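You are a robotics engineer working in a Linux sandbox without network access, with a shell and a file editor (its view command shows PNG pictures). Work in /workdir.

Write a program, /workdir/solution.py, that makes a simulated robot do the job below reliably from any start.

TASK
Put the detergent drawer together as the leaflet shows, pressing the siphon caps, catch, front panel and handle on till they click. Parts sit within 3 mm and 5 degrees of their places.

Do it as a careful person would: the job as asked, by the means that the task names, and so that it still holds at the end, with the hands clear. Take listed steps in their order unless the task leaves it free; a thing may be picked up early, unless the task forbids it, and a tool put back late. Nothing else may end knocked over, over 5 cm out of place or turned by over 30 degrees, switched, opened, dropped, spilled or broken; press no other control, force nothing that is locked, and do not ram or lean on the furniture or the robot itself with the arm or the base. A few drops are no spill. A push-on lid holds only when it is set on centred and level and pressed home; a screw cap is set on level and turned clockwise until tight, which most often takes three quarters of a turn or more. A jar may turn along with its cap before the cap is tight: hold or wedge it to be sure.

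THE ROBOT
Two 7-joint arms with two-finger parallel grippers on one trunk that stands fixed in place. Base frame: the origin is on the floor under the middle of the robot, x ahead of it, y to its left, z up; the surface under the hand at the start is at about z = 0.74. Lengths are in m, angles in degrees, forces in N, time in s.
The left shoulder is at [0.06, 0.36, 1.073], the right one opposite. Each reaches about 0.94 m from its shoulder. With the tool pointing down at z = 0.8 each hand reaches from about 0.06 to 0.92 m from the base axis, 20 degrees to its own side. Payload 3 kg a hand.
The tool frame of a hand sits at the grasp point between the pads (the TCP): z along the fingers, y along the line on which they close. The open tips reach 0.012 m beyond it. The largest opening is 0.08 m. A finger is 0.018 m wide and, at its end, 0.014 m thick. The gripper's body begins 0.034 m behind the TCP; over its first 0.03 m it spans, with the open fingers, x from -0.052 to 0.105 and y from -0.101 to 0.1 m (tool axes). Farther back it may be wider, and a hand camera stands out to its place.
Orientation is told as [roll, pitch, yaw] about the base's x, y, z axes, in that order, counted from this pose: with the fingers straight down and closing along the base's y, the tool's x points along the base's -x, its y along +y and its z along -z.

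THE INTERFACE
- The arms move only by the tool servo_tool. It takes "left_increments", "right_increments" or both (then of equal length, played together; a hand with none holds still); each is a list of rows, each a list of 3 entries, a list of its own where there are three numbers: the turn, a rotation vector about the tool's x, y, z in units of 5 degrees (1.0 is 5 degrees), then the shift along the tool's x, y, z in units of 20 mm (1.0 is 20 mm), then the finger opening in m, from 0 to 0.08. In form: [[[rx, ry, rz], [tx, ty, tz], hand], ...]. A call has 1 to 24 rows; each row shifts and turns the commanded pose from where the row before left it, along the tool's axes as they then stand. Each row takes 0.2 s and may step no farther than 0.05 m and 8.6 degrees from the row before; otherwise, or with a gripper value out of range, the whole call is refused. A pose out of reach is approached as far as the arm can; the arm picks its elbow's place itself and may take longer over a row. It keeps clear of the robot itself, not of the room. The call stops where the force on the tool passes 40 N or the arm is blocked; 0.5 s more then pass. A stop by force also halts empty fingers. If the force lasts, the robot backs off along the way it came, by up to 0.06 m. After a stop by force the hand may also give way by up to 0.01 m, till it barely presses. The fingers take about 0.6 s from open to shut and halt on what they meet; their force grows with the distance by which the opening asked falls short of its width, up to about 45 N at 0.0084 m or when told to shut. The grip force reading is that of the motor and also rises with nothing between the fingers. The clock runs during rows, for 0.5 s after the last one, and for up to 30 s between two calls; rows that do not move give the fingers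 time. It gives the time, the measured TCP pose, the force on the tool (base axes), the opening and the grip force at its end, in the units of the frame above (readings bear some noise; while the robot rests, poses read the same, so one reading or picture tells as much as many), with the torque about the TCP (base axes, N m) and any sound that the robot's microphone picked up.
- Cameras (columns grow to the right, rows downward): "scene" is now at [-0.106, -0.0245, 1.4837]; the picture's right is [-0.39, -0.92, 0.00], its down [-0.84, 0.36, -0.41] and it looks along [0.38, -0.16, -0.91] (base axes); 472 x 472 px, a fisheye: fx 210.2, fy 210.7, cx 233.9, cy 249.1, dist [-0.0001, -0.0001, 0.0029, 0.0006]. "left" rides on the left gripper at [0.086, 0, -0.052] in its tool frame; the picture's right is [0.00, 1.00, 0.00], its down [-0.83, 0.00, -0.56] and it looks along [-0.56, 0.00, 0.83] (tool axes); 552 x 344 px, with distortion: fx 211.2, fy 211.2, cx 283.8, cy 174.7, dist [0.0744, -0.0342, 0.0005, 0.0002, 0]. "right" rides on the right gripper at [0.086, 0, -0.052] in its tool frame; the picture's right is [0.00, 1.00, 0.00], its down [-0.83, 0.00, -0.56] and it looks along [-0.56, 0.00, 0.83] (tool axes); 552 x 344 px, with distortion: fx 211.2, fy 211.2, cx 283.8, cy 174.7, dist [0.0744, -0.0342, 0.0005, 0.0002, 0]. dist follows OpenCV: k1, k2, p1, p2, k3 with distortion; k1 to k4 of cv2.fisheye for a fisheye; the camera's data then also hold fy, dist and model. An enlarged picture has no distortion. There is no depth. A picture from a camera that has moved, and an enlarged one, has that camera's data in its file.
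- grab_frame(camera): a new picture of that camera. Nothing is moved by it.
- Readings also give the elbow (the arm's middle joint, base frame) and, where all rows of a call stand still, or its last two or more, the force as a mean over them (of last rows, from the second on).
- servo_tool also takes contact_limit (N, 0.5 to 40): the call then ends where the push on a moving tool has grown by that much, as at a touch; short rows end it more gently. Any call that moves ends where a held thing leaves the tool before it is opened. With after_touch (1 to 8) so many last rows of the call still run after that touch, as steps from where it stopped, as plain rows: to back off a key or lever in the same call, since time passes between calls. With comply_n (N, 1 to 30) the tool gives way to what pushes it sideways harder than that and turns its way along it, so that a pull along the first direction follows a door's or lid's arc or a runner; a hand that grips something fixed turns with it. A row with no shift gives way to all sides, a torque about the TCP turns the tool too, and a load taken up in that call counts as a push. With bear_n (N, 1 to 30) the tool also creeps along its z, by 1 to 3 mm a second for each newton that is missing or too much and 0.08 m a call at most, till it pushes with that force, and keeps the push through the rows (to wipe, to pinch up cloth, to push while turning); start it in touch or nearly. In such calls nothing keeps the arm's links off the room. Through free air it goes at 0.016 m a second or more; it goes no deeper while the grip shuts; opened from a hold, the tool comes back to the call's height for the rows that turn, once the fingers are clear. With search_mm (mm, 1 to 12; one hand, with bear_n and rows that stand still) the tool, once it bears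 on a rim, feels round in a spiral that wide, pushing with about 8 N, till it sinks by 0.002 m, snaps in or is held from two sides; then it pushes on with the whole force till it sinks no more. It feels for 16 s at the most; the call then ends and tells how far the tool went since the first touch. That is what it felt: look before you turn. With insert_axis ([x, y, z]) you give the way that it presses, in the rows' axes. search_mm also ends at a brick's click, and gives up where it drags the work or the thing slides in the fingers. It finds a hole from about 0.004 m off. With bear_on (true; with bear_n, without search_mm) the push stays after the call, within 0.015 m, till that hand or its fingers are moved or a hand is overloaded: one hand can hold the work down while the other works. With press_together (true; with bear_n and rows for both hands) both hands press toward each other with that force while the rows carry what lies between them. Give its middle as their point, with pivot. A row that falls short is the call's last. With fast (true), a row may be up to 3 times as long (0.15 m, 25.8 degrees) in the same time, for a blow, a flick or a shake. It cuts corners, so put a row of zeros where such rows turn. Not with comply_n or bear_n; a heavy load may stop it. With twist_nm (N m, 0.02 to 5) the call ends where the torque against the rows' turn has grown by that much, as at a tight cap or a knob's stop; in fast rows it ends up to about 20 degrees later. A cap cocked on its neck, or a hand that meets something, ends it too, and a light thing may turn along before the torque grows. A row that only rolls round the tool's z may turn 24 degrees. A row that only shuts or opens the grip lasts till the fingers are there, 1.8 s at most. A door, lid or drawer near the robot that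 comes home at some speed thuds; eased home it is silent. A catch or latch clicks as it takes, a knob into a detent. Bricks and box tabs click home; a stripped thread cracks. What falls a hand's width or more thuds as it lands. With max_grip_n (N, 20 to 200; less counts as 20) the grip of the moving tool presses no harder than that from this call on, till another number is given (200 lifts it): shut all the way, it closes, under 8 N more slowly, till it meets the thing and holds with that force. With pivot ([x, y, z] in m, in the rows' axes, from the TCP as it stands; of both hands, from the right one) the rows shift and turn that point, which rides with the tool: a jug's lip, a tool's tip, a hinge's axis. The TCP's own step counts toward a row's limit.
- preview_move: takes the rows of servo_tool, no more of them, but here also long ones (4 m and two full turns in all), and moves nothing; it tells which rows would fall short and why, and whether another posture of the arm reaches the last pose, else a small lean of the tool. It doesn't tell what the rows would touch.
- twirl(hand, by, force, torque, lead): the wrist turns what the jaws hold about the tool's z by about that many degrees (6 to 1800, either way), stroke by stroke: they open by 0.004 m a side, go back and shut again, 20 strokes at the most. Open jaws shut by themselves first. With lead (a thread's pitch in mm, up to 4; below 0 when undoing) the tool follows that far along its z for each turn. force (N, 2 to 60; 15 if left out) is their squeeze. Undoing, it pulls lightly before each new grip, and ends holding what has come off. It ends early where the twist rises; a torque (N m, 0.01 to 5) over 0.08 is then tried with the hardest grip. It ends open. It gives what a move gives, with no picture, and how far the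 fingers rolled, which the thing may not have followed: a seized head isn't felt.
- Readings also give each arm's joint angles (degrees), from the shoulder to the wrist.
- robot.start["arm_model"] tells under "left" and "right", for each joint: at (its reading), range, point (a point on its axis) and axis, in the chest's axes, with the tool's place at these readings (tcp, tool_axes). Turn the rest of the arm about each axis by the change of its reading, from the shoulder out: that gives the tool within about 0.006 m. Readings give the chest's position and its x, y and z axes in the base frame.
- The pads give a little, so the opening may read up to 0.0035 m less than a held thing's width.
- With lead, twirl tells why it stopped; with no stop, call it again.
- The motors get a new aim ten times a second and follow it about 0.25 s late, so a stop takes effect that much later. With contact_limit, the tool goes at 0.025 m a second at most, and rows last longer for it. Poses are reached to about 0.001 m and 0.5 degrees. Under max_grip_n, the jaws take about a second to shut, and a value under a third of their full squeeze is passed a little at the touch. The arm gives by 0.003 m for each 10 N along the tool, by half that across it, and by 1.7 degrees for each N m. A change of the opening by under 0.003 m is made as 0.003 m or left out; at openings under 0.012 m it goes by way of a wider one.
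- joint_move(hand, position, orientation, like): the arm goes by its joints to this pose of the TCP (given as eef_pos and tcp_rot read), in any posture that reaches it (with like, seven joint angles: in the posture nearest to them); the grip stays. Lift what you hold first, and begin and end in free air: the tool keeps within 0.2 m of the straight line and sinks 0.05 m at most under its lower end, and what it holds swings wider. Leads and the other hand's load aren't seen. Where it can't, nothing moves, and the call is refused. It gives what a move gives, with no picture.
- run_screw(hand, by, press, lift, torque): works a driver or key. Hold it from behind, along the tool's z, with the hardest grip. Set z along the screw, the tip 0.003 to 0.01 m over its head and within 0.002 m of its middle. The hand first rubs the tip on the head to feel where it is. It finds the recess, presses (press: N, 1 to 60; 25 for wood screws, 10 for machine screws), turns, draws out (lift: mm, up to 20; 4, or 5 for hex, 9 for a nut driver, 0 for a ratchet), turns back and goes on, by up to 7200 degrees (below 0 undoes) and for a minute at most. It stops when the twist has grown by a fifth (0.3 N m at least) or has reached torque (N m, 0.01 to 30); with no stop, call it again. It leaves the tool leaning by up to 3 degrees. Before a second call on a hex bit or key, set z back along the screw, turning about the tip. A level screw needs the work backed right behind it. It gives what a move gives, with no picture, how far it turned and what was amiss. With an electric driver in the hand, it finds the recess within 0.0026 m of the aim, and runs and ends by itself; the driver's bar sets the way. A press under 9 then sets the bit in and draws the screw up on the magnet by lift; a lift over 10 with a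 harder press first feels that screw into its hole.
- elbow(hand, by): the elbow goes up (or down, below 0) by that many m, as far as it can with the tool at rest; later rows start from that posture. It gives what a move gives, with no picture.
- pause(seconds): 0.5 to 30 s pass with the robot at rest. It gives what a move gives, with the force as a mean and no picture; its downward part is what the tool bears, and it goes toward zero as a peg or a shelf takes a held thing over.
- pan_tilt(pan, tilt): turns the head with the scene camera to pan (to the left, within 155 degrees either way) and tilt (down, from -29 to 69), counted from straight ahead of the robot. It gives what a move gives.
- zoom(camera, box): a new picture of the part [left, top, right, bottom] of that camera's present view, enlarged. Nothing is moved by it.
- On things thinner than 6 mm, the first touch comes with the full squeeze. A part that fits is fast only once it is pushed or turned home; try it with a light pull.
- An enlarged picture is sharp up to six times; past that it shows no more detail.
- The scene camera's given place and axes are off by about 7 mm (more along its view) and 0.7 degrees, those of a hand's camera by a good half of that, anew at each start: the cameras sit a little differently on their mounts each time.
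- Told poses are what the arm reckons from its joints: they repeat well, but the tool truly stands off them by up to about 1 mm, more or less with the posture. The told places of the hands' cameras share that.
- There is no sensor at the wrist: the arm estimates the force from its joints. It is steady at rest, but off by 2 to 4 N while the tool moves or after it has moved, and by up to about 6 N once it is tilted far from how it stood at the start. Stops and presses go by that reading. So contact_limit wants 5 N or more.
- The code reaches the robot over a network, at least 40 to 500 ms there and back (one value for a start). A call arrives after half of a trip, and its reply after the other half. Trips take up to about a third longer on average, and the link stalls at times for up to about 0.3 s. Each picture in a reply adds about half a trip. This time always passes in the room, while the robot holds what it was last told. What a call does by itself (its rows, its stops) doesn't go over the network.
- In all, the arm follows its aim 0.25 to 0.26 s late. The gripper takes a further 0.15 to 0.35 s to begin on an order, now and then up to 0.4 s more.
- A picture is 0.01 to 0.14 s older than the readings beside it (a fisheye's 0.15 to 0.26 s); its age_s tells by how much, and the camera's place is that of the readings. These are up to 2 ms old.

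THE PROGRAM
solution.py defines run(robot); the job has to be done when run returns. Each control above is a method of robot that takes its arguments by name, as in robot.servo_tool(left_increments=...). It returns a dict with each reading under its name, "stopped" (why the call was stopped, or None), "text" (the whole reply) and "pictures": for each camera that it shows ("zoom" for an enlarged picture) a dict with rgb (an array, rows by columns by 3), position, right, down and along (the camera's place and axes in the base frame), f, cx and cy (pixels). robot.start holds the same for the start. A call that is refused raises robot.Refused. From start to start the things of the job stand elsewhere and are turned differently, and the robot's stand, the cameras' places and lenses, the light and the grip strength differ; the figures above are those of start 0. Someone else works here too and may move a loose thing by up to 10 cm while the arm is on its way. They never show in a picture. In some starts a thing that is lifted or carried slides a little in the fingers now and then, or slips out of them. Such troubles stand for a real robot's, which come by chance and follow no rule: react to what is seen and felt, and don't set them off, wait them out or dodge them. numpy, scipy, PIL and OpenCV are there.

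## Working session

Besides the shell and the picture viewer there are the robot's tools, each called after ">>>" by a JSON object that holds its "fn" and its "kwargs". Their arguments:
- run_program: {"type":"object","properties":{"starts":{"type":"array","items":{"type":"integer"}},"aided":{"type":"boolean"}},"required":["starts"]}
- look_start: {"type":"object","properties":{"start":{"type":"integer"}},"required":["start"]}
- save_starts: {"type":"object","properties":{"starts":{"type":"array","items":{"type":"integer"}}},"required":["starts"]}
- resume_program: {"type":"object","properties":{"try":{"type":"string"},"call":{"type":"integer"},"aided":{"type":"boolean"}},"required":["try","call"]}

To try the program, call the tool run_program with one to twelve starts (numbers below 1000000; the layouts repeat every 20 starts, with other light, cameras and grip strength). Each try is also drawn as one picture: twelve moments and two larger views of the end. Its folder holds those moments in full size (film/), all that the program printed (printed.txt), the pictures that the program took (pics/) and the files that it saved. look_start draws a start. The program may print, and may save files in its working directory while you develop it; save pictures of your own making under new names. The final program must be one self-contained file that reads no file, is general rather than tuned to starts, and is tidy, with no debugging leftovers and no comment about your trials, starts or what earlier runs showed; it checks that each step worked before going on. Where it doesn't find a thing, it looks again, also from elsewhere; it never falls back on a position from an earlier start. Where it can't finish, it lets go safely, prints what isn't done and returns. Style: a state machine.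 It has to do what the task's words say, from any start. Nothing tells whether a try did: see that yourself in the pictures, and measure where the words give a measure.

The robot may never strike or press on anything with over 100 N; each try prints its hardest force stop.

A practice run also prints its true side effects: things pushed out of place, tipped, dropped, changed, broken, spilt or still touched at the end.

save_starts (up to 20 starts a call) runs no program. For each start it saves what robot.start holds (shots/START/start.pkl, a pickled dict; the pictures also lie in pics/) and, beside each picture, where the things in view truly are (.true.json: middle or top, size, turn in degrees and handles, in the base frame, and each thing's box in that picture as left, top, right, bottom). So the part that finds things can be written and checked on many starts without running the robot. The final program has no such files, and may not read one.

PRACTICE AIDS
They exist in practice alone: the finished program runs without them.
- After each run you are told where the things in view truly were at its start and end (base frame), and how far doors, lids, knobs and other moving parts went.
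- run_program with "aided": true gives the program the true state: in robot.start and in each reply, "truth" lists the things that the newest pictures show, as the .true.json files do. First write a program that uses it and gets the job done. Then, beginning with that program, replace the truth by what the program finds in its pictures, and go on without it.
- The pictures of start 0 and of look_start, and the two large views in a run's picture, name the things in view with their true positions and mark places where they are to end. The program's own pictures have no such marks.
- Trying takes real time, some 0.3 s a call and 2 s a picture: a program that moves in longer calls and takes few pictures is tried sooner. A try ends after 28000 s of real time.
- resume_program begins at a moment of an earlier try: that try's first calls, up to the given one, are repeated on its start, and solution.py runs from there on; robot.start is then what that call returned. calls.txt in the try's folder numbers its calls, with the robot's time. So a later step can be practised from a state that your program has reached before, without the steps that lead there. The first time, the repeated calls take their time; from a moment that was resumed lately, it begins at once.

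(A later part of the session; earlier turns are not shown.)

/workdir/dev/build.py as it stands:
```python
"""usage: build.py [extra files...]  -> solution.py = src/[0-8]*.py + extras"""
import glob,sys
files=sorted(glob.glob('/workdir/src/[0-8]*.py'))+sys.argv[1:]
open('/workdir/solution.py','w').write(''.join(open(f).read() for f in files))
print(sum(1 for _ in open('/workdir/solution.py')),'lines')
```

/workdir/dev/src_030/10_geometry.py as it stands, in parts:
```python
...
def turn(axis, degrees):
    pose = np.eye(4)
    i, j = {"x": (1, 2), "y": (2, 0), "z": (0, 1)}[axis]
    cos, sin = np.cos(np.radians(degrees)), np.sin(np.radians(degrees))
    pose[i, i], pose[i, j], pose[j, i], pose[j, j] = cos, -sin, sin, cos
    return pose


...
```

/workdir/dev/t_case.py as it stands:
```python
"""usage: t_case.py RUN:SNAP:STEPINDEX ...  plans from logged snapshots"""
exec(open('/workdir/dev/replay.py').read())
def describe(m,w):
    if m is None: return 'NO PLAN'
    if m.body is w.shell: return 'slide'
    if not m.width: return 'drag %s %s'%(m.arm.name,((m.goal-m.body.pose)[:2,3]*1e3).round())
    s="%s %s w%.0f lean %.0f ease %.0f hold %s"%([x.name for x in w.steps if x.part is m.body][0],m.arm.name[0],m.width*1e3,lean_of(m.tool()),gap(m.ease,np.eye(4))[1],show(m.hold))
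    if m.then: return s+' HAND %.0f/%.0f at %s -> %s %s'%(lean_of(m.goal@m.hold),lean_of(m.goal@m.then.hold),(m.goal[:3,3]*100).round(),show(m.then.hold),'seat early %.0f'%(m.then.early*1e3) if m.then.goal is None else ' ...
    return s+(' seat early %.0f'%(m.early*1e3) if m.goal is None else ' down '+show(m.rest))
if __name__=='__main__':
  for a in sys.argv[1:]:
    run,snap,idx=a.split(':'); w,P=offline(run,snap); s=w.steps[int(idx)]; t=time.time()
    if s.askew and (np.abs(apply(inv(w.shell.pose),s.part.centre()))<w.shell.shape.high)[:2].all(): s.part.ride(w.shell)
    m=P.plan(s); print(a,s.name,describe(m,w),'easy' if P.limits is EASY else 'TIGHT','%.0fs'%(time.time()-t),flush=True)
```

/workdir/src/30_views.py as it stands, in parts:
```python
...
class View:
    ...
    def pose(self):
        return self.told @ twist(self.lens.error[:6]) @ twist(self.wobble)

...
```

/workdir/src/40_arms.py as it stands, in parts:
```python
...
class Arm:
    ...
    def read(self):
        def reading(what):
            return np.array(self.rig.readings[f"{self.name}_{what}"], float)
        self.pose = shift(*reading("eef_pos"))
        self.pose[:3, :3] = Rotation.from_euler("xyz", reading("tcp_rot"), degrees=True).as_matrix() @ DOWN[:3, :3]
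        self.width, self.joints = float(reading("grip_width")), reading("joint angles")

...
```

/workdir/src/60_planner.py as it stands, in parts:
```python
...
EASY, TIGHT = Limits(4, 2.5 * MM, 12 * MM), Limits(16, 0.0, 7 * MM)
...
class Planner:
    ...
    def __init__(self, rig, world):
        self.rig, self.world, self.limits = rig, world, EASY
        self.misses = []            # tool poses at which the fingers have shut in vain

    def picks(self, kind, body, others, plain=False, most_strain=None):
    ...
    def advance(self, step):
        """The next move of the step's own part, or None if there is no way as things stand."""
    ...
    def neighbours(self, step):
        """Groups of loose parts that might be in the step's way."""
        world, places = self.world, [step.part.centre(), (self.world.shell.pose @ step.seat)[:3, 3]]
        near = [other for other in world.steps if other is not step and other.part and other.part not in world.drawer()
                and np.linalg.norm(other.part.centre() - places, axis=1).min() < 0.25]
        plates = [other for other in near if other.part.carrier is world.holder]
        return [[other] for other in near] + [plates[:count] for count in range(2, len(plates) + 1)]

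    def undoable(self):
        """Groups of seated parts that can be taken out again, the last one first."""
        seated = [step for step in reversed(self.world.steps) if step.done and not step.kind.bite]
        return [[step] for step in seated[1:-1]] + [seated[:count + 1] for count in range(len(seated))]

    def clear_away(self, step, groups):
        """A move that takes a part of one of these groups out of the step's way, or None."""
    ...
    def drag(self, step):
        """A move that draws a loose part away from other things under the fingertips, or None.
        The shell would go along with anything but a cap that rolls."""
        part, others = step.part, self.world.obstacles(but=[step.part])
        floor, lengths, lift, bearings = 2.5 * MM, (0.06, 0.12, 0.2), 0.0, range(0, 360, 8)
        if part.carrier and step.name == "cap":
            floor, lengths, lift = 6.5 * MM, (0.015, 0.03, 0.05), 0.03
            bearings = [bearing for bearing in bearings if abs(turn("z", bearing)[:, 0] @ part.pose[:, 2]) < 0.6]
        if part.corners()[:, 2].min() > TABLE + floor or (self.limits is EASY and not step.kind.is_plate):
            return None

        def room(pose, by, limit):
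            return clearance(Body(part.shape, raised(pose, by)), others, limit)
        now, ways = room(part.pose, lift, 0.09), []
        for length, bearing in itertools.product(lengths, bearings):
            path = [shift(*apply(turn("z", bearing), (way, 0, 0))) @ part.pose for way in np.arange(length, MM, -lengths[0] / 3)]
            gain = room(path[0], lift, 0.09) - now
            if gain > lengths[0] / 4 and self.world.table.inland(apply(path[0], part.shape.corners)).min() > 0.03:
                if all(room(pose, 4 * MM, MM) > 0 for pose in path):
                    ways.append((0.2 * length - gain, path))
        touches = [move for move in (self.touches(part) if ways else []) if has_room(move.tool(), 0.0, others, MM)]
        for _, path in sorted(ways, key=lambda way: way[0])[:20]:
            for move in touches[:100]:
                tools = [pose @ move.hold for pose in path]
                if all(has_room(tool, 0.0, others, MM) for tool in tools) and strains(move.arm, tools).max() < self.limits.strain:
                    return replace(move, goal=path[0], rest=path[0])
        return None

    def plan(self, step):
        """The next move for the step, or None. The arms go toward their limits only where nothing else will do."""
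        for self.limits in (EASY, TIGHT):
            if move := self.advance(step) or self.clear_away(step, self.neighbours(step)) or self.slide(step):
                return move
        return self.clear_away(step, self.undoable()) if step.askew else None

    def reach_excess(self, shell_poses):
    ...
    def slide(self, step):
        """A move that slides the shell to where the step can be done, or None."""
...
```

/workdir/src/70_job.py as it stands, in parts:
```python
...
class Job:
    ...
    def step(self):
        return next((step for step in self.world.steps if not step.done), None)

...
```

```bash
cd /workdir && cat src/40_arms.py; cat dev/log.py dev/inject.py dev/plates_only.py dev/small_only.py dev/summ.py
```

```text
# ---------------------------------------------------------------- the arms

DOWN = turn("y", 180)
CAMERA_IN_TOOL = np.array([0.086, 0.0, -0.052])
OPEN, SHUT = 0.08, 0.8 * MM
PAD, TIP = 3.5 * MM, 12.3 * MM      # how far the pads' middle and the fingertips lie beyond the TCP
HAND_BALLS = np.array([(0, 0, -210, 75), (0, 0, -130, 60), (0, 60, -70, 55), (0, -60, -70, 55),
                       (90, 0, -65, 40), (0, 0, 0, 60)]) * MM


def tool_pose(position, yaw, pitch=0.0):
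    return shift(*position) @ turn("z", yaw) @ DOWN @ turn("y", pitch)


@functools.cache
def hand_shape(opening_mm, whole):
    """The fingers in the tool frame; with the gripper, camera and wrist if the whole hand is wanted."""
    g = opening_mm / 2
    tip = box((-9.5, 9.5), (g, g + 14), (-5, 12.3))
    shank = prism([(g + 6, -5), (g + 14, -5), (g + 25, -23), (g + 25, -34), (g + 10, -34), (g + 10, -20)], "x", (-10.5, 10.5))
    palm = prism(mirrored([(20, -34), (32, -70), (32, -105)]), "y", (-103, 103))
    camera = prism([(76, -60), (94, -46), (114, -72), (96, -87)], "y", (-21, 21))
    bracket = prism([(88, -66), (88, -80), (30, -102), (30, -86)], "y", (-10, 10))
    plug = box((-53, -28), (-22, 22), (-88, -41))
    wrist = round_piece([(48, -105), (48, -260)], sides=8)
    return Shape(both(tip, "y") + both(shank, "y") + [palm, camera, bracket, plug, wrist] * whole, step=8.0)


def hand_body(pose, opening, whole=True):
    return Body(hand_shape(round(opening / MM), whole), pose)


def clearance(body, others, limit=0.03):
    """About how far the body stays from the others, told up to the limit."""
    least, centre = limit, body.centre()
    for other in others:
        if np.linalg.norm(other.centre() - centre) - other.shape.radius - body.shape.radius < least:
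            for a, b in ((body.shape, other.shape), (other.shape, body.shape)):
                relative = inv(other.pose) @ body.pose if a is body.shape else inv(body.pose) @ other.pose
                points = apply(relative, a.outline)
                points = points[((points > b.low - least) & (points < b.high + least)).all(1)]
                if len(points):
                    least = min(least, b.distance(points).min())
            if least < 0:
                break
    return least


class Slipped(Exception):
    """A hand has lost what it held."""


class Arm:
    """One arm: its readings, its kinematics and its basic moves."""

    def __init__(self, rig, name):
        self.rig, self.name, self.lens = rig, name, Lens()
        self.side = 1 if name == "left" else -1
        model, chest = rig.readings["arm_model"][name], np.array(rig.readings["chest position"])
        self.axes, self.joint_points = unit(np.array(model["axis"])), np.array(model["point"]) + chest
        self.rest, self.limits = np.radians(model["at"]), np.array(model["range"])
        self.rest_tool = shift(*(model["tcp"] + chest))
        self.rest_tool[:3, :3] = np.array(model["tool_axes"]).T
        self.shoulder = self.joint_points[0]
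        self.parking = tool_pose((0.42, 0.5 * self.side, 1.05), 0)
        self.read()
        self.aim, self.opening, self.load, self.sight = self.pose, OPEN, None, None

    def read(self):
        def reading(what):
            return np.array(self.rig.readings[f"{self.name}_{what}"], float)
        self.pose = shift(*reading("eef_pos"))
        self.pose[:3, :3] = Rotation.from_euler("xyz", reading("tcp_rot"), degrees=True).as_matrix() @ DOWN[:3, :3]
        self.width, self.joints = float(reading("grip_width")), reading("joint angles")

    def hand(self, whole=True):
        return hand_body(self.pose, self.width, whole)

    def bearing(self, point):
        return np.degrees(np.arctan2(point[..., 1] - self.shoulder[1], point[..., 0] - self.shoulder[0]))

    def distance_to(self, point):
        return np.linalg.norm((np.asarray(point) - self.shoulder)[..., :2], axis=-1)

    def lean_and_yaw(self, poses):
        """Splits orientations into a lean (rotation vector) and a yaw counted the way the wrist can turn."""
        along = poses[..., :3, 2]
        axis = np.stack([along[..., 1], -along[..., 0], 0 * along[..., 0]], -1)
        lean = unit(axis) * np.arccos(np.clip(-along[..., 2:], -1, 1))
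        ahead = Rotation.from_rotvec(-lean).apply(-poses[..., :3, 0])
        lowest = self.bearing(poses[..., :3, 3]) - 45 * self.side - 180
        return lean, (np.degrees(np.arctan2(ahead[..., 1], ahead[..., 0])) - lowest) % 360 + lowest

    def _chain(self, joints):
        rotation, position = np.tile(np.eye(3), (len(joints), 1, 1)), np.zeros((len(joints), 3))
        axes, points = [], []
        for axis, point, angle in zip(self.axes, self.joint_points, (joints - self.rest).T):
            axes.append(rotation @ axis)
            points.append(rotation @ point + position)
            cross = np.cross(np.eye(3), axis)
            angle = angle[:, None, None]
            rotation = rotation @ (np.eye(3) + np.sin(angle) * cross + (1 - np.cos(angle)) * (cross @ cross))
            position = points[-1] - rotation @ point
        tip = rotation @ self.rest_tool[:3, 3] + position
        return tip, rotation @ self.rest_tool[:3, :3], np.stack(axes, 1), np.stack(points, 1)

    def solve(self, poses):
        """Joint angles with the elbow up for each pose, and a strain that grows toward the arm's limits."""
        poses = np.asarray(poses).reshape(-1, 4, 4)
        bearing = self.bearing(poses[:, :3, 3])
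        joints = np.tile([0.0, 15, 0, 120, 0, 45, 0], (len(poses), 1))
        joints[:, 0], joints[:, 6] = -self.side * bearing, self.side * (self.lean_and_yaw(poses)[1] - bearing)
        joints, ease = np.radians(joints), np.array([1, 1, 0.1, 1, 1, 1, 1])
        low, high = np.radians(np.maximum(self.limits[:, 0], [-180, -180, -180, 30, -180, -180, -360])), np.radians(self.limits[:, 1])
        for _ in range(22):
            tip, rotation, axes, points = self._chain(joints)
            miss = np.c_[poses[:, :3, 3] - tip, 0.1 * np.cross(rotation, poses[:, :3, :3], axis=1).sum(2)]
            slope = np.concatenate([np.cross(axes, tip[:, None] - points), 0.2 * axes], 2) * ease[:, None]
            square = slope.transpose(0, 2, 1) @ slope + 2e-4 * np.eye(6)
            step = (slope @ np.linalg.solve(square, miss[..., None]))[..., 0] * ease
            joints = np.clip(joints + step / np.maximum(1, np.abs(step).max(1, keepdims=True) / 0.4), low, high)
        joints = np.degrees(joints)
        easy = np.array([[-120, 120], [-35, 75], [-90, 90], [58, 148], [-85, 85], [18, 150], [-185, 95]])
        beyond = np.maximum(np.maximum(easy[:, 0] - joints, joints - easy[:, 1]), 0)
        cramped = np.maximum(np.array([0.32, TABLE + 0.2]) - points[:, 5, ::2], 0)
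        strain = ((beyond / 12) ** 2).sum(1) + ((cramped / (0.05, 0.02)) ** 2).sum(1)
        return joints, np.where(np.linalg.norm(miss, axis=1) < 1.5 * MM, strain, np.inf)

    def balls(self, joints):
        """Centres and radii of balls that enclose the forearm, the hand and its load at these joint angles."""
        tip, rotation, _, points = self._chain(np.radians(np.atleast_2d(joints)))
        forearm = np.stack([points[:, 3] * (1 - s) + points[:, 5] * s for s in (0, 0.33, 0.66, 1)], 1)
        hand = HAND_BALLS
        if self.load:
            shape = self.load.shape
            hand = np.vstack([hand, np.c_[apply(self.load.local, box(*zip(shape.low, shape.high))), np.full(8, 0.015)]])
        centres = np.concatenate([forearm, tip[:, None] + hand[:, :3] @ rotation.transpose(0, 2, 1)], 1)
        return centres, np.r_[np.full(4, 0.075), hand[:, 3]]

    def apart(self, joints):
        """How far this arm stays from the other one at each of these postures."""
        other = self.rig.other(self)
        (mine, radii), (theirs, other_radii) = self.balls(joints), other.balls(other.joints)
        return (np.linalg.norm(mine[:, :, None] - theirs[0], axis=-1) - radii[:, None] - other_radii).min((1, 2))

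    def between(self, start, goal, step=0.045, angle=8.0):
        """Poses from start to goal along a straight line, the goal included."""
        (lean_a, yaw_a), (lean_b, yaw_b) = self.lean_and_yaw(start), self.lean_and_yaw(goal)
        distance, direct = gap(start, goal)
        if direct < 10:
            yaw_b = yaw_a + (yaw_b - yaw_a + 180) % 360 - 180
        swing = np.hypot(yaw_b - yaw_a, np.degrees(np.linalg.norm(lean_b - lean_a))) * 1.05
        count = max(1, int(np.ceil(max(distance / step, swing / angle))))
        return [twist(np.r_[start[:3, 3] + (goal - start)[:3, 3] * s, lean_a + (lean_b - lean_a) * s])
                @ turn("z", yaw_a + (yaw_b - yaw_a) * s) @ DOWN for s in np.arange(1, count + 1) / count]

    def play(self, poses, **options):
        """Sends the poses as rows. Returns why they were stopped, or None."""
        for first in range(0, len(poses), 24):
            path = [self.aim] + poses[first:first + 24]
            steps = [untwist(inv(a) @ b) for a, b in itertools.pairwise(path)]
            rows = [[(np.degrees(s[3:]) / 5).tolist(), (s[:3] / 0.02).tolist(), self.opening] for s in steps]
            stopped = self.rig.call("servo_tool", **{f"{self.name}_increments": rows}, **options)["stopped"]
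            self.aim = path[-1]
            if stopped:
                passed = [a @ twist(step * s) for a, step in zip(path, steps) for s in np.linspace(0, 1, 12)]
                self.aim = min(passed, key=lambda pose: np.dot(gap(pose, self.pose), (1, MM)))
            distance, angle = gap(self.aim, self.pose)
            strayed = (distance > 0.012 or angle > 5) and (stopped or not options)
            if strayed or "now the measured one" in (stopped or ""):
                self.aim, stopped = self.pose, stopped or "fell short"
            if "left the tool" in (stopped or ""):
                self.rig.call("pause", seconds=1.0)
            self.rig.check_loads()
            if stopped:
                return stopped
        return None

    def glide(self, goal, step=0.045, **options):
        return self.play(self.between(self.aim, goal, step), **options)

    def home_in(self, goal):
        """A short move through free air that also makes up for a drift between the aim and the tool."""
        for _ in range(3):
            if stopped := self.glide(goal, 0.02):
                return stopped
            distance, angle = gap(goal, self.pose)
            near = distance < 0.9 * MM and angle < 0.45
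            self.aim = self.aim @ twist(untwist(inv(self.aim) @ self.pose) * (0.25 if near else 0.8))
            if near:
                break
        return None

    def lower(self, goal, limit, step=2.5 * MM):
        """A slow move that ends at a touch. Returns how far above the goal the tool then stands."""
        self.glide(goal, step, contact_limit=limit)
        if gap(self.aim, self.pose)[0] > 5 * MM:
            self.glide(self.pose)
        return self.pose[2, 3] - goal[2, 3]

    def grip(self, opening):
        self.opening = float(np.clip(opening, 0, OPEN))
        self.play([self.aim] * 2)

    def drift(self):
        """How far the joints are from the easy posture for the present pose."""
        return np.abs(self.solve(self.aim)[0][0] - self.joints).max()

    def unfold(self, goal):
        """Goes by the joints to the easy posture at a pose high above the table."""
        angles = Rotation.from_matrix(goal[:3, :3] @ DOWN[:3, :3]).as_euler("xyz", degrees=True)
        with contextlib.suppress(self.rig.robot.Refused):
            self.rig.call("joint_move", hand=self.name, position=goal[:3, 3].tolist(),
                          orientation=angles.tolist(), like=self.solve(goal)[0][0].tolist())
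            self.aim = self.pose

    def look(self, points=None):
        """A new view: the whole picture, or enlarged so that it just holds the points."""
        self.rig.check_loads()
        hands = [arm.hand(whole=arm is not self) for arm in self.rig.arms]
        if points is not None and self.sight:
            whole, pose = self.sight
            pixels = np.clip(whole.project(apply(pose @ inv(self.pose), points))[0], 0, whole.size)
            size = whole.size * np.clip(((np.ptp(pixels, axis=0) + 6) / whole.size).max(), 1 / 6, 1)
            corner = np.clip((pixels.min(0) + pixels.max(0) - size) / 2, 0, whole.size - size)
            if size[0] < 0.92 * whole.size[0]:
                frame = np.round(np.r_[corner, corner + size]).astype(int).tolist()
                return View(self.rig.call("zoom", camera=self.name, box=frame)["pictures"]["zoom"], self.lens, hands)
        view = View(self.rig.call("grab_frame", camera=self.name)["pictures"][self.name], self.lens, hands)
        self.sight = view, self.pose
        return view


class Rig:
    """The robot: its latest readings, its two arms and the clicks that it has heard."""

    def __init__(self, robot):
        self.robot, self.readings, self.clicks = robot, dict(robot.start), 0
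        self.arms = [Arm(self, name) for name in HANDS]

    def call(self, control, **arguments):
        reply = getattr(self.robot, control)(**arguments)
        self.readings.update(reply)
        for arm in self.arms:
            arm.read()
        self.clicks += bool(re.search(r"heard:.*(snap|click)", reply["text"]))
        return reply

    def check_loads(self):
        if any(arm.load and arm.width < SHUT for arm in self.arms):
            raise Slipped

    def other(self, arm):
        return self.arms[1 - self.arms.index(arm)]


# ======== practice logging (not part of the final program)
import pickle, time, traceback, sys
np.set_printoptions(precision=2, suppress=True, linewidth=200)
_LOG = open('log.txt', 'w'); _N = [0]; _J = [None]; _C = [0]
def log(*a): print(*a, file=_LOG, flush=True)
def show(T): return '[%.1f %.1f %.1f | %.1f %.1f %.1f]' % (*(T[:3, 3] * 1000), *Rotation.from_matrix(T[:3, :3]).as_euler('xyz', degrees=True))
def _snapshot(job):
    w = job.world
    def car(b): return None if b.carrier is None else 'shell' if b.carrier is w.shell else 'holder' if b.carrier is w.holder else b.carrier.name
    m = job.move; steps = w.__dict__.setdefault('fixed', list(w.steps))
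    return dict(shell=w.shell.pose, holder=w.holder.pose, leaflet=[b.pose for b in w.leaflet], parts=[s.part and (car(s.part), s.part.local, s.part.pose) for s in steps],
                done=[s.done for s in steps], askew=[s.askew for s in steps], places=[[b.centre() for b in s.places] for s in steps], clutter=w.table and [(c.shape.pieces[0], c.pose) for c in w.table.clutter], lens=[(a.lens.error, a.lens.cast) for a in job.rig.arms], call=_C[0], clicks=job.rig.clicks - job.clicks,
                arms=[(a.aim, a.opening, a.pose, a.width) for a in job.rig.arms], jams=job.jams,
                move=m and (m.arm.name, next((i for i, s in enumerate(steps) if s.part is m.body), -1), m.hold, m.width, m.goal, m.rest, m.ease, m.early, m.opening, m.then and (m.then.hold, m.then.width, m.then.opening, m.then.goal, m.then.rest, m.then.early)))
_look = Arm.look
def look(self, points=None):
    v = _look(self, points); _N[0] += 1; v.n = _N[0]
    pic = dict(rgb=cv2.imencode('.png', v.rgb)[1], position=v.told[:3, 3], right=v.told[:3, 0], down=v.told[:3, 1], along=v.told[:3, 2], f=v.f, cx=v.middle[0], cy=v.middle[1], dist=v.bend)
    pickle.dump(dict(hand=self.name, pic=pic, before=_snapshot(_J[0]), truth=self.rig.readings.get('truth'), state=_S[0]), open('v%03d.pkl' % v.n, 'wb'))
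    return v
Arm.look = look
_call = Rig.call
def call(self, control, **k):
    r = _call(self, control, **k); _C[0] += 1
    if control in ('servo_tool', 'joint_move', 'elbow'):
        h = k.get('hand') or ('left' if 'left_increments' in k else 'right'); a = self.arms[h == 'right']
        heard = [l for l in r['text'].split('\n') if l.startswith('heard')]
        opts = {x: y for x, y in k.items() if 'increments' not in x and control == 'servo_tool'}
        if r['stopped'] or heard or opts or control == 'joint_move':
            log('    c%d' % _C[0], h[0], control[:5], opts, 'z%.1f' % ((a.pose[2, 3] - TABLE) * 1e3), 'F', np.array(r[h + '_contact_force']), 'w%.1f' % (a.width * 1e3), re.sub(r'\(.*?\)|the force on the tool changed by as much as was asked|; the commanded pose now lies.*?got', '', r['stopped'] or '')[:170], *heard)
    return r
Rig.call = call
_play = Arm.play
def play(self, poses, **k):
    r = _play(self, poses, **k)
    if r == 'fell short': log('    FELL SHORT', self.name, show(poses[-1]), show(self.pose), self.joints)
    elif len(poses) > 6 and not k:
        d = np.abs(self.solve(self.aim)[0][0] - self.joints).max()
        if d > 35: log('    posture off', self.name, round(d), self.joints)
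    return r
Arm.play = play
_home = Arm.home_in
def home_in(self, goal):
    c = _C[0]; r = _home(self, goal)
    if _S[0] == 'insert' or _C[0] - c > 2: log('    home', _C[0] - c, show(inv(goal) @ self.pose))
    return r
Arm.home_in = home_in
_fit = fit
def fit(body, views, doubt, others=(), tries=60):
    p = body.pose; s = _fit(body, views, doubt, others, tries)
    if _S[0] not in ('survey', 'search') and tries > 10:
        name = [k for k, x in SHAPES.items() if x is body.shape][0]
        log('    fit', name, [v.n for v in views], '%.2f' % s, show(inv(p) @ body.pose))
    return s
_S = ['']; _W = [0]
_grip = Arm.grip
def grip(self, opening):
    _grip(self, opening)
    if opening == 0: _W[0] = self.width; log('    shut w%.1f' % (self.width * 1e3))
Arm.grip = grip
def _wrap(name):
    f = getattr(Job, name)
    def g(self):
        _S[0] = name; t = time.process_time()
        log('%s %s c%d t%.0f v%d' % (name.upper(), self.step and self.step.name, _C[0], self.rig.readings['t'], _N[0]))
        r = f(self); m = self.move
        if name == 'plan' and m and r in (self.approach, self.drag): log('    move', m.arm.name, self.moved and self.moved.name, 'seat' if m.goal is None else show(m.goal), 'pick', show(m.tool()), 'w%.0f cost %.1f early %.0f' % (m.width * 1e3, m.cost, m.early * 1e3))
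        if name == 'plan' and r == self.approach and m.then: log('    then', show(m.goal @ m.hold), show(m.goal @ m.then.hold), 'take', show(m.then.hold), 'give', show(m.hold), 'early %.0f' % (m.then.early * 1e3))
        if name == 'plan' and r == self.survey: log('    ! no plan')
        if name == 'align' and m.arm.load: log('    in hand', show(m.body.local @ m.hold), 'shell', show(self.world.shell.pose))
        if name in ('insert', 'press') and m.arm.load: log('    part at', show(inv(self.world.shell.pose @ m.rest) @ m.body.pose))
        if name == 'survey': log('    lens', [np.r_[a.lens.error[:3] * 1e3, np.degrees(a.lens.error[3:6])] for a in self.rig.arms], 'shell', show(self.world.shell.pose), [s.part and (s.part.centre()[:2] * 1e3).round().astype(int).tolist() for s in self.world.steps if s.kind.stand is None])
        if time.process_time() - t > 6: log('    cpu %.0f' % (time.process_time() - t))
        if name == 'survey' and self.world.table: pickle.dump(self.world.table.to_edge, open('table.pkl', 'wb'))
        if name == 'grasp' and r == self.plan: log('    ! missed w%.1f' % (_W[0] * 1e3))
        pickle.dump(dict(_snapshot(self), next=r and r.__name__), open('s%03d_%s.pkl' % (_C[0], name), 'wb'))
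        return r
    g.__name__ = name
    setattr(Job, name, g)
for _n in STATES if 'STATES' in globals() else 'survey search put_down plan approach grasp slide drag lift carry hand_over set_down align insert press let_go push check dropped finish give_up'.split(): _wrap(_n)
_find = World.find
def find(self, step, views, place):
    r = _find(self, step, views, place); rig = _J[0].rig
    want = dict(cap='siphon', flap='flap', insert='insert', catch='catch', panel='panel', handle='handle').get(step.name, step.name)
    ts = [t for t in rig.readings.get('truth') or [] if want in t['name']]
    log('    find', step.name, [v.n for v in views], (place * 1e3).round(), r and (show(step.part.pose), (step.part.centre() * 1e3).round(), 'tilt %.0f' % np.degrees(np.arccos(step.part.pose[2, 2]))), 'truth', [(t['centre'], t['yaw'], t['tilt']) for t in ts])
    log('    !', 'not found' if not r else ('in shell' if step.part.carrier else 'askew') if step.askew else 'at seat' if step.part.carrier else 'level')
    return r
World.find = find
_settle = World.settle
def settle(self, views, lenses=()):
    r = _settle(self, views, lenses); log('    settle', np.array(r), 'wobble', np.array([np.linalg.norm(v.wobble[:3]) * 1e3 for v in views])); return r
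World.settle = settle
def run(robot):
    job = _J[0] = Job(robot); t0 = time.time()
    try: job.run(job.survey)
    except Exception: log(traceback.format_exc()); print(traceback.format_exc()[-600:])
    log('END t%.0f calls %d views %d cpu %.0f real %.0f' % (job.rig.readings['t'], _C[0], _N[0], time.process_time(), time.time() - t0))


# ======== practice only: opens the fingers on the way, to practise finding a fallen part
import os
_RNG = np.random.default_rng(int(re.search(r'start(\d+)', os.getcwd())[1])); _ASKED = set(); _OPEN_FROM = [None]; _CHANCE = 0.45
_play2, _call2 = Arm.play, Rig.call
def call(self, control, **k):
    if _OPEN_FROM[0] and control == 'servo_tool':
        first, width = _OPEN_FROM[0]; _OPEN_FROM[0] = None
        for row in (k.get('left_increments') or k['right_increments'])[first:]: row[2] = width
    return _call2(self, control, **k)
Rig.call = call
def play(self, poses, **k):
    step = self.load and _J[0].moved
    if step and _S[0] == 'carry' and len(poses) > 7 and step not in _ASKED:
        _ASKED.add(step)
        if _RNG.random() < _CHANCE:
            cut = int(_RNG.integers(3, len(poses))); first = max(cut - 5, 0)
            if first: _play2(self, poses[:first])
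            load, self.load = self.load, None
            _OPEN_FROM[0] = (cut - first - 2, min(0.08, self.width + 0.008))
            _play2(self, poses[first:cut]); self.grip(0); self.load = load
            log('    ! let fall %d/%d' % (cut, len(poses)))
            raise Slipped
    return _play2(self, poses, **k)
Arm.play = play
_give_up = Job.give_up
def give_up(self):
    _give_up(self)
    if self.step and self.calibrated:
        self.step.places = []; self.step.done = True
        return self.plan
Job.give_up = give_up


# ======== practice only: plates only, dropped often
_CHANCE = 0.85
_plan3 = Job.plan
def plan(self):
    while self.step and not self.step.kind.is_plate: self.step.done = True
    return _plan3(self)
Job.plan = plan
MOST_SURVEYS = 2


# ======== practice only: drops only the parts that are not plates
_CHANCE = 0.8
_play5 = Arm.play
def play(self, poses, **k):
    step = self.load and _J[0].moved
    if step and step.kind.is_plate: _ASKED.add(step)
    return _play5(self, poses, **k)
Arm.play = play
MOST_SURVEYS = 2
"""usage: summ.py RUNPREFIX  -> one compact block per run"""
import sys,glob,re
AB=dict(SURVEY='SURVEY',PLAN='p',APPROACH='a',GRASP='g',SLIDE='SLIDE',LIFT='l',CARRY='c',SET_DOWN='D',HAND_OVER='H',ALIGN='A',INSERT='I',PRESS='P',LET_GO='o',PUSH='U',CHECK='k',DROPPED='DROPPED',FINISH='FIN',GIVE_UP='GIVEUP',PUT_DOWN='PUTDOWN')
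for d in sorted(glob.glob('/workdir/runs/'+sys.argv[1]+'*')):
    L=open(d+'/log.txt').read().split('\n'); out=[]; cur=None; notes=[]
    for l in L:
        m=re.match(r'([A-Z_]+) (.*?) c(\d+) t(\d+) v(\d+)',l)
        if m:
            if m[2]!=cur: cur=m[2]; out.append(' | %s c%s:'%(cur.split()[0],m[3]))
            a=AB.get(m[1],m[1]); out.append(a if len(a)==1 else ' %s(c%s) '%(a,m[3]))
        elif l.startswith('    move'): out.append('<%s>'%l.split()[1][0].upper())
        elif 'heard: snap' in l: out.append('*')
        elif 'heard' in l: out.append('[%s]'%l.split('heard:')[1].strip())
        elif 'FELL' in l: out.append('[short]')
        elif 'joint' in l: out.append('[J]')
        elif l.startswith('    !'): out.append('[%s]'%l[5:].strip())
        elif l.startswith('END') or 'Error' in l: notes.append(l)
    s=''.join(out); s=re.sub(r'p<(.)>aglcAI(P\*?ok|oU\*)',r'\1ok',s); s=s.replace('aglcD','D')
    print(d.split('/')[-1],*notes,'\n  ',s[:2500])
```

```bash
cd /workdir && python3 dev/build.py dev/log.py && (timeout 500 python3 dev/t_case.py 032_start140:s599_search:0 032_start140:s638_search:0 > /tmp/tc.txt 2>&1 &) ; (timeout 560 python3 dev/t_plan.py > /tmp/tp.txt 2>&1); cat /tmp/tc.txt; cat /tmp/tp.txt | cut -c1-250 | tail -40
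```

```text
2487 lines
032_start140:s599_search:0 long divider long divider l w62 lean 0 ease 0 hold [0.0 5.3 31.0 | 90.00 0.00 0.00] HAND 47/47 at [61.  2. 97.] -> [97.5 0.0 41.5 | 180.00 0.00 0.00] seat early 26 easy 1s
032_start140:s638_search:0 long divider long divider l w62 lean 0 ease 0 hold [-0.0 4.6 31.0 | 90.00 0.00 0.00] HAND 47/47 at [61.  2. 97.] -> [97.5 0.0 41.5 | 180.00 0.00 0.00] seat early 26 easy 1s
0 lon:L0>0 fla:L0>0 sho:L0>0 [L48>37 0.46,-0.03] cap:R0>0 cap:R0>0 ins:R0>0 cat:R8>8(1.7) pan:L0>0 han:R0>0 3s
1 lon:L0>0 fla:L0>0 sho:L0>0 cap:R0>0 cap:R0>0 ins:R0>0 cat:R0>0 pan:L0>0 han:R0>0 2s
2 lon:L0>0 fla:L0>0 sho:L0>0 [R5>5 0.48,0.03] [R40>40 0.52,-0.12] cap:R0>0 cap:R8>8 ins:L0>0 [R30>55 0.55,-0.18] cat:R0>0 pan:L0>0 han:R0>0 4s
3 lon:L0>0 fla:L0>0 sho:R0>0 [R5>5 0.61,-0.49] [R48>37 0.61,-0.51] cap:R0>0 [R5>5 0.61,-0.49] [R48>37 0.61,-0.51] cap:R0>0 ins:R0>0 SLIDE(r -4,-2,0 1s) cat:R0>0 pan:L0>0 han:R8>8(1.6) 5s
4 lon:L0>0 fla:L0>0 sho:L0>0 [R33>52 0.61,-0.30] cap:R0>0 cap:R0>0 ins:R0>0 cat:R0>0 pan:L0>0 han:R0>0 2s
5 lon:R0>0 fla:L0>0 sho:R0>0 [R3>3 0.48,-0.56] [R48>37 0.49,-0.57] cap:R0>0 cap:R0>0 ins:R0>0 [L30>50 0.64,-0.06] cat:R0>0 pan:L0>0 han:R0>0 3s
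6 lon:L0>0 fla:L0>0 sho:R0>0 CLEAR [R0>0 0.64,-0.33] [R5>5 0.54,-0.58] [R48>37 0.55,-0.57] cap:R0>0 cap:R0>0 ins:R0>0 [R45>35 0.61,-0.36] cat:R0>0 pan:L0>0 han:R0>0 6s
7 lon:L0>0 fla:L0>0 sho:L0>0 [L5>5 0.54,0.11] [L48>37 0.55,0.12] cap:L0>0 cap:R0>0 ins:R0>0 cat:R0>0 pan:L8>8 han:R0>0 4s
8 lon:R0>0 fla:R0>0(1.8) sho:R0>0 [R5>5 0.54,-0.55] [R40>40 0.55,-0.57] cap:R0>0 cap:R0>0 ins:R0>0 [R45>35 0.55,-0.06] cat:R0>0 pan:R8>8(1.5) han:R0>0 3s
9 lon:L0>0 fla:L0>0 sho:R0>0 [R48>37 0.61,-0.30] cap:R0>0 [R3>3 0.61,-0.31] [R48>37 0.61,-0.33] cap:R0>0 ins:R0>0 [R0>0 0.61,-0.40] [R30>55 0.61,-0.42] cat:R0>0 pan:L0>0 han:R0>0 4s
10 lon:L0>0 fla:L0>0 sho:L0>0 [R33>48 0.58,-0.21] cap:R0>0 cap:R0>0 ins:R0>0 cat:R0>0 pan:L0>0 han:R0>0 2s
11 lon:L8>8(1.7) SLIDE(r -10,-0,75 2s) fla:L0>0 sho:L0>0 cap:R0>0 cap:R0>0 ins:R0>0 cat:R0>0 SLIDE(r -0,-0,30 1s) pan:L0>0 han:R0>0 4s
12 lon:L0>0 fla:L0>0 sho:L0>0 [R3>3 0.49,0.10] [L33>52 0.52,0.15] cap:L0>0 [L13>13 0.52,0.13] [L48>37 0.52,0.15] cap:L0>0 ins:R0>0 cat:R8>8 pan:L8>8 han:R8>8 5s
13 lon:L0>0 fla:R0>0(2.0) sho:L0>0 cap:R0>0 cap:R0>0 ins:L0>0 [R45>35 0.58,-0.48] cat:R0>0 pan:L0>0 han:R0>0 2s
14 SLIDE(r -10,12,-0 1s) lon:L0>0 fla:L0>0 sho:L0>0 [L5>5 0.63,0.52] [L33>43 0.64,0.51] cap:L0>0 cap:R0>0 ins:R0>0 cat:R15>15(3.0) pan:L8>8 han:R0>0 3s
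15 lon:L0>0 fla:L0>0 sho:L0>0 cap:R0>0 cap:R0>0 ins:R0>0 cat:R0>0 pan:L0>0 han:R0>0 2s
16 lon:L0>0 fla:L0>0 sho:L0>0 [R5>5 0.54,-0.11] [R33>43 0.55,-0.12] cap:R0>0 cap:R8>8 ins:R8>8 cat:R0>0 pan:L15>15(3.8) [R0>0 0.58,-0.15] han:L15>15(4.1) 4s
17 lon:L0>0 fla:L0>0 sho:L0>0 cap:R0>0 cap:R0>0 SLIDE(r -6,4,0 2s) [L45>45 0.79,0.00] ins:R8>8 cat:R0>0 pan:L0>0 han:R0>0 4s
18 lon:L0>0 fla:L0>0 sho:L0>0 SLIDE(l -6,-0,0 79s) [R33>52 0.64,-0.30] cap:R0>0 cap:R0>0 ins:R15>15(3.6) [R0>0 0.61,-0.12] cat:L0>0 pan:L0>0 [R23>23 0.64,-0.15] han:R0>0 82s
19 lon:L0>0 fla:L0>0 sho:L0>0 cap:R0>0 [R48>37 0.58,-0.21] cap:R0>0 ins:R0>0 cat:R0>0 pan:L0>0 han:R0>0 2s
```

```bash
cd /workdir && cat dev/ed.py && python3 - <<'EOF'
import re
p='/workdir/src/60_planner.py'; s=open(p).read()
s=s.replace('''            bearings = [bearing for bearing in bearings if abs(turn("z", bearing)[:, 0] @ part.pose[:, 2]) < 0.6]
''','''            bearings = [bearing for bearing in bearings if self.cornered or abs(turn("z", bearing)[:, 0] @ part.pose[:, 2]) < 0.6]
''')
s=s.replace('''        The shell would go along with anything but a cap that rolls."""''','''        Inside the shell only a cap is drawn, and rolled if possible: the shell tends to follow what slides in it."""''')
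s=s.replace('''        self.rig, self.world, self.limits = rig, world, EASY
''','''        self.rig, self.world, self.limits = rig, world, EASY
        self.cornered = False       # whether only the last resort is left
''')
s=s.replace('''        for self.limits in (EASY, TIGHT):
            if move := self.advance(step) or self.clear_away(step, self.neighbours(step)) or self.slide(step):
                return move
        return self.clear_away(step, self.undoable()) if step.askew else None
''','''        self.cornered = False
        for self.limits in (EASY, TIGHT):
            if move := self.advance(step) or self.clear_away(step, self.neighbours(step)) or self.slide(step):
                return move
        for self.cornered in (False, True) if step.askew else ():
            if move := (self.cornered and self.advance(step)) or self.clear_away(step, self.undoable()):
                return move
        return None
''')
open(p,'w').write(s)
EOF
python3 dev/build.py dev/log.py && timeout 500 python3 dev/t_case.py 032_start140:s270_set:4 032_start140:s343_search:4 032_start140:s395_search:4 2>&1 | tail; ls runs/032_start140/s*.pkl | head -80 | xargs -n1 basename | tr '\n' ' '
```

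```text
def sub(p,*pairs):
    p='/workdir/'+p; s=open(p).read()
    for a,b in zip(pairs[::2],pairs[1::2]):
        assert a in s,(p,a)
        s=s.replace(a,b)
    open(p,'w').write(s)
def between(p,a,b,new):
    p='/workdir/'+p; s=open(p).read(); i=s.index(a); j=s.index(b,i+1) if b else len(s)
    open(p,'w').write(s[:i]+new+s[j:])
2492 lines
032_start140:s270_set:4 cap drag left [ 9. 49.] TIGHT 43s
032_start140:s343_search:4 cap drag left [15. 48.] TIGHT 28s
032_start140:s395_search:4 cap drag left [15. 48.] TIGHT 39s
s1014_plan.pkl s1014_survey.pkl s1017_approach.pkl s1022_grasp.pkl s1025_dropped.pkl s1038_plan.pkl s1038_search.pkl s1041_approach.pkl s1044_grasp.pkl s1045_lift.pkl s1048_carry.pkl s1053_align.pkl s1061_insert.pkl s1063_let_go.pkl s1071_plan.pkl s1071_push.pkl s1073_approach.pkl s1078_grasp.pkl s1079_lift.pkl s1080_carry.pkl s1086_align.pkl s1089_insert.pkl s1090_press.pkl s1092_let_go.pkl s1094_check.pkl s1094_plan.pkl s1098_finish.pkl s238_plan.pkl s242_approach.pkl s245_grasp.pkl s246_lift.pkl s249_carry.pkl s254_plan.pkl s254_set_down.pkl s256_approach.pkl s261_grasp.pkl s262_lift.pkl s263_carry.pkl s270_plan.pkl s270_set_down.pkl s274_drag.pkl s286_search.pkl s311_plan.pkl s311_survey.pkl s324_plan.pkl s324_search.pkl s329_drag.pkl s343_plan.pkl s343_search.pkl s348_drag.pkl s360_search.pkl s384_plan.pkl s384_survey.pkl s395_plan.pkl s395_search.pkl s403_drag.pkl s413_search.pkl s440_plan.pkl s440_survey.pkl s452_plan.pkl s452_search.pkl s456_drag.pkl s466_search.pkl s492_plan.pkl s492_survey.pkl s503_plan.pkl s503_search.pkl s508_approach.pkl s512_grasp.pkl s513_lift.pkl s515_carry.pkl s521_plan.pkl s521_set_down.pkl s530_approach.pkl s530_plan.pkl s534_approach.pkl s539_grasp.pkl s540_lift.pkl s543_carry.pkl s552_hand_over.pkl 
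```

```bash
cd /workdir && cp -r src dev/src_033 && python3 dev/build.py dev/log.py
```

```text
2492 lines
```

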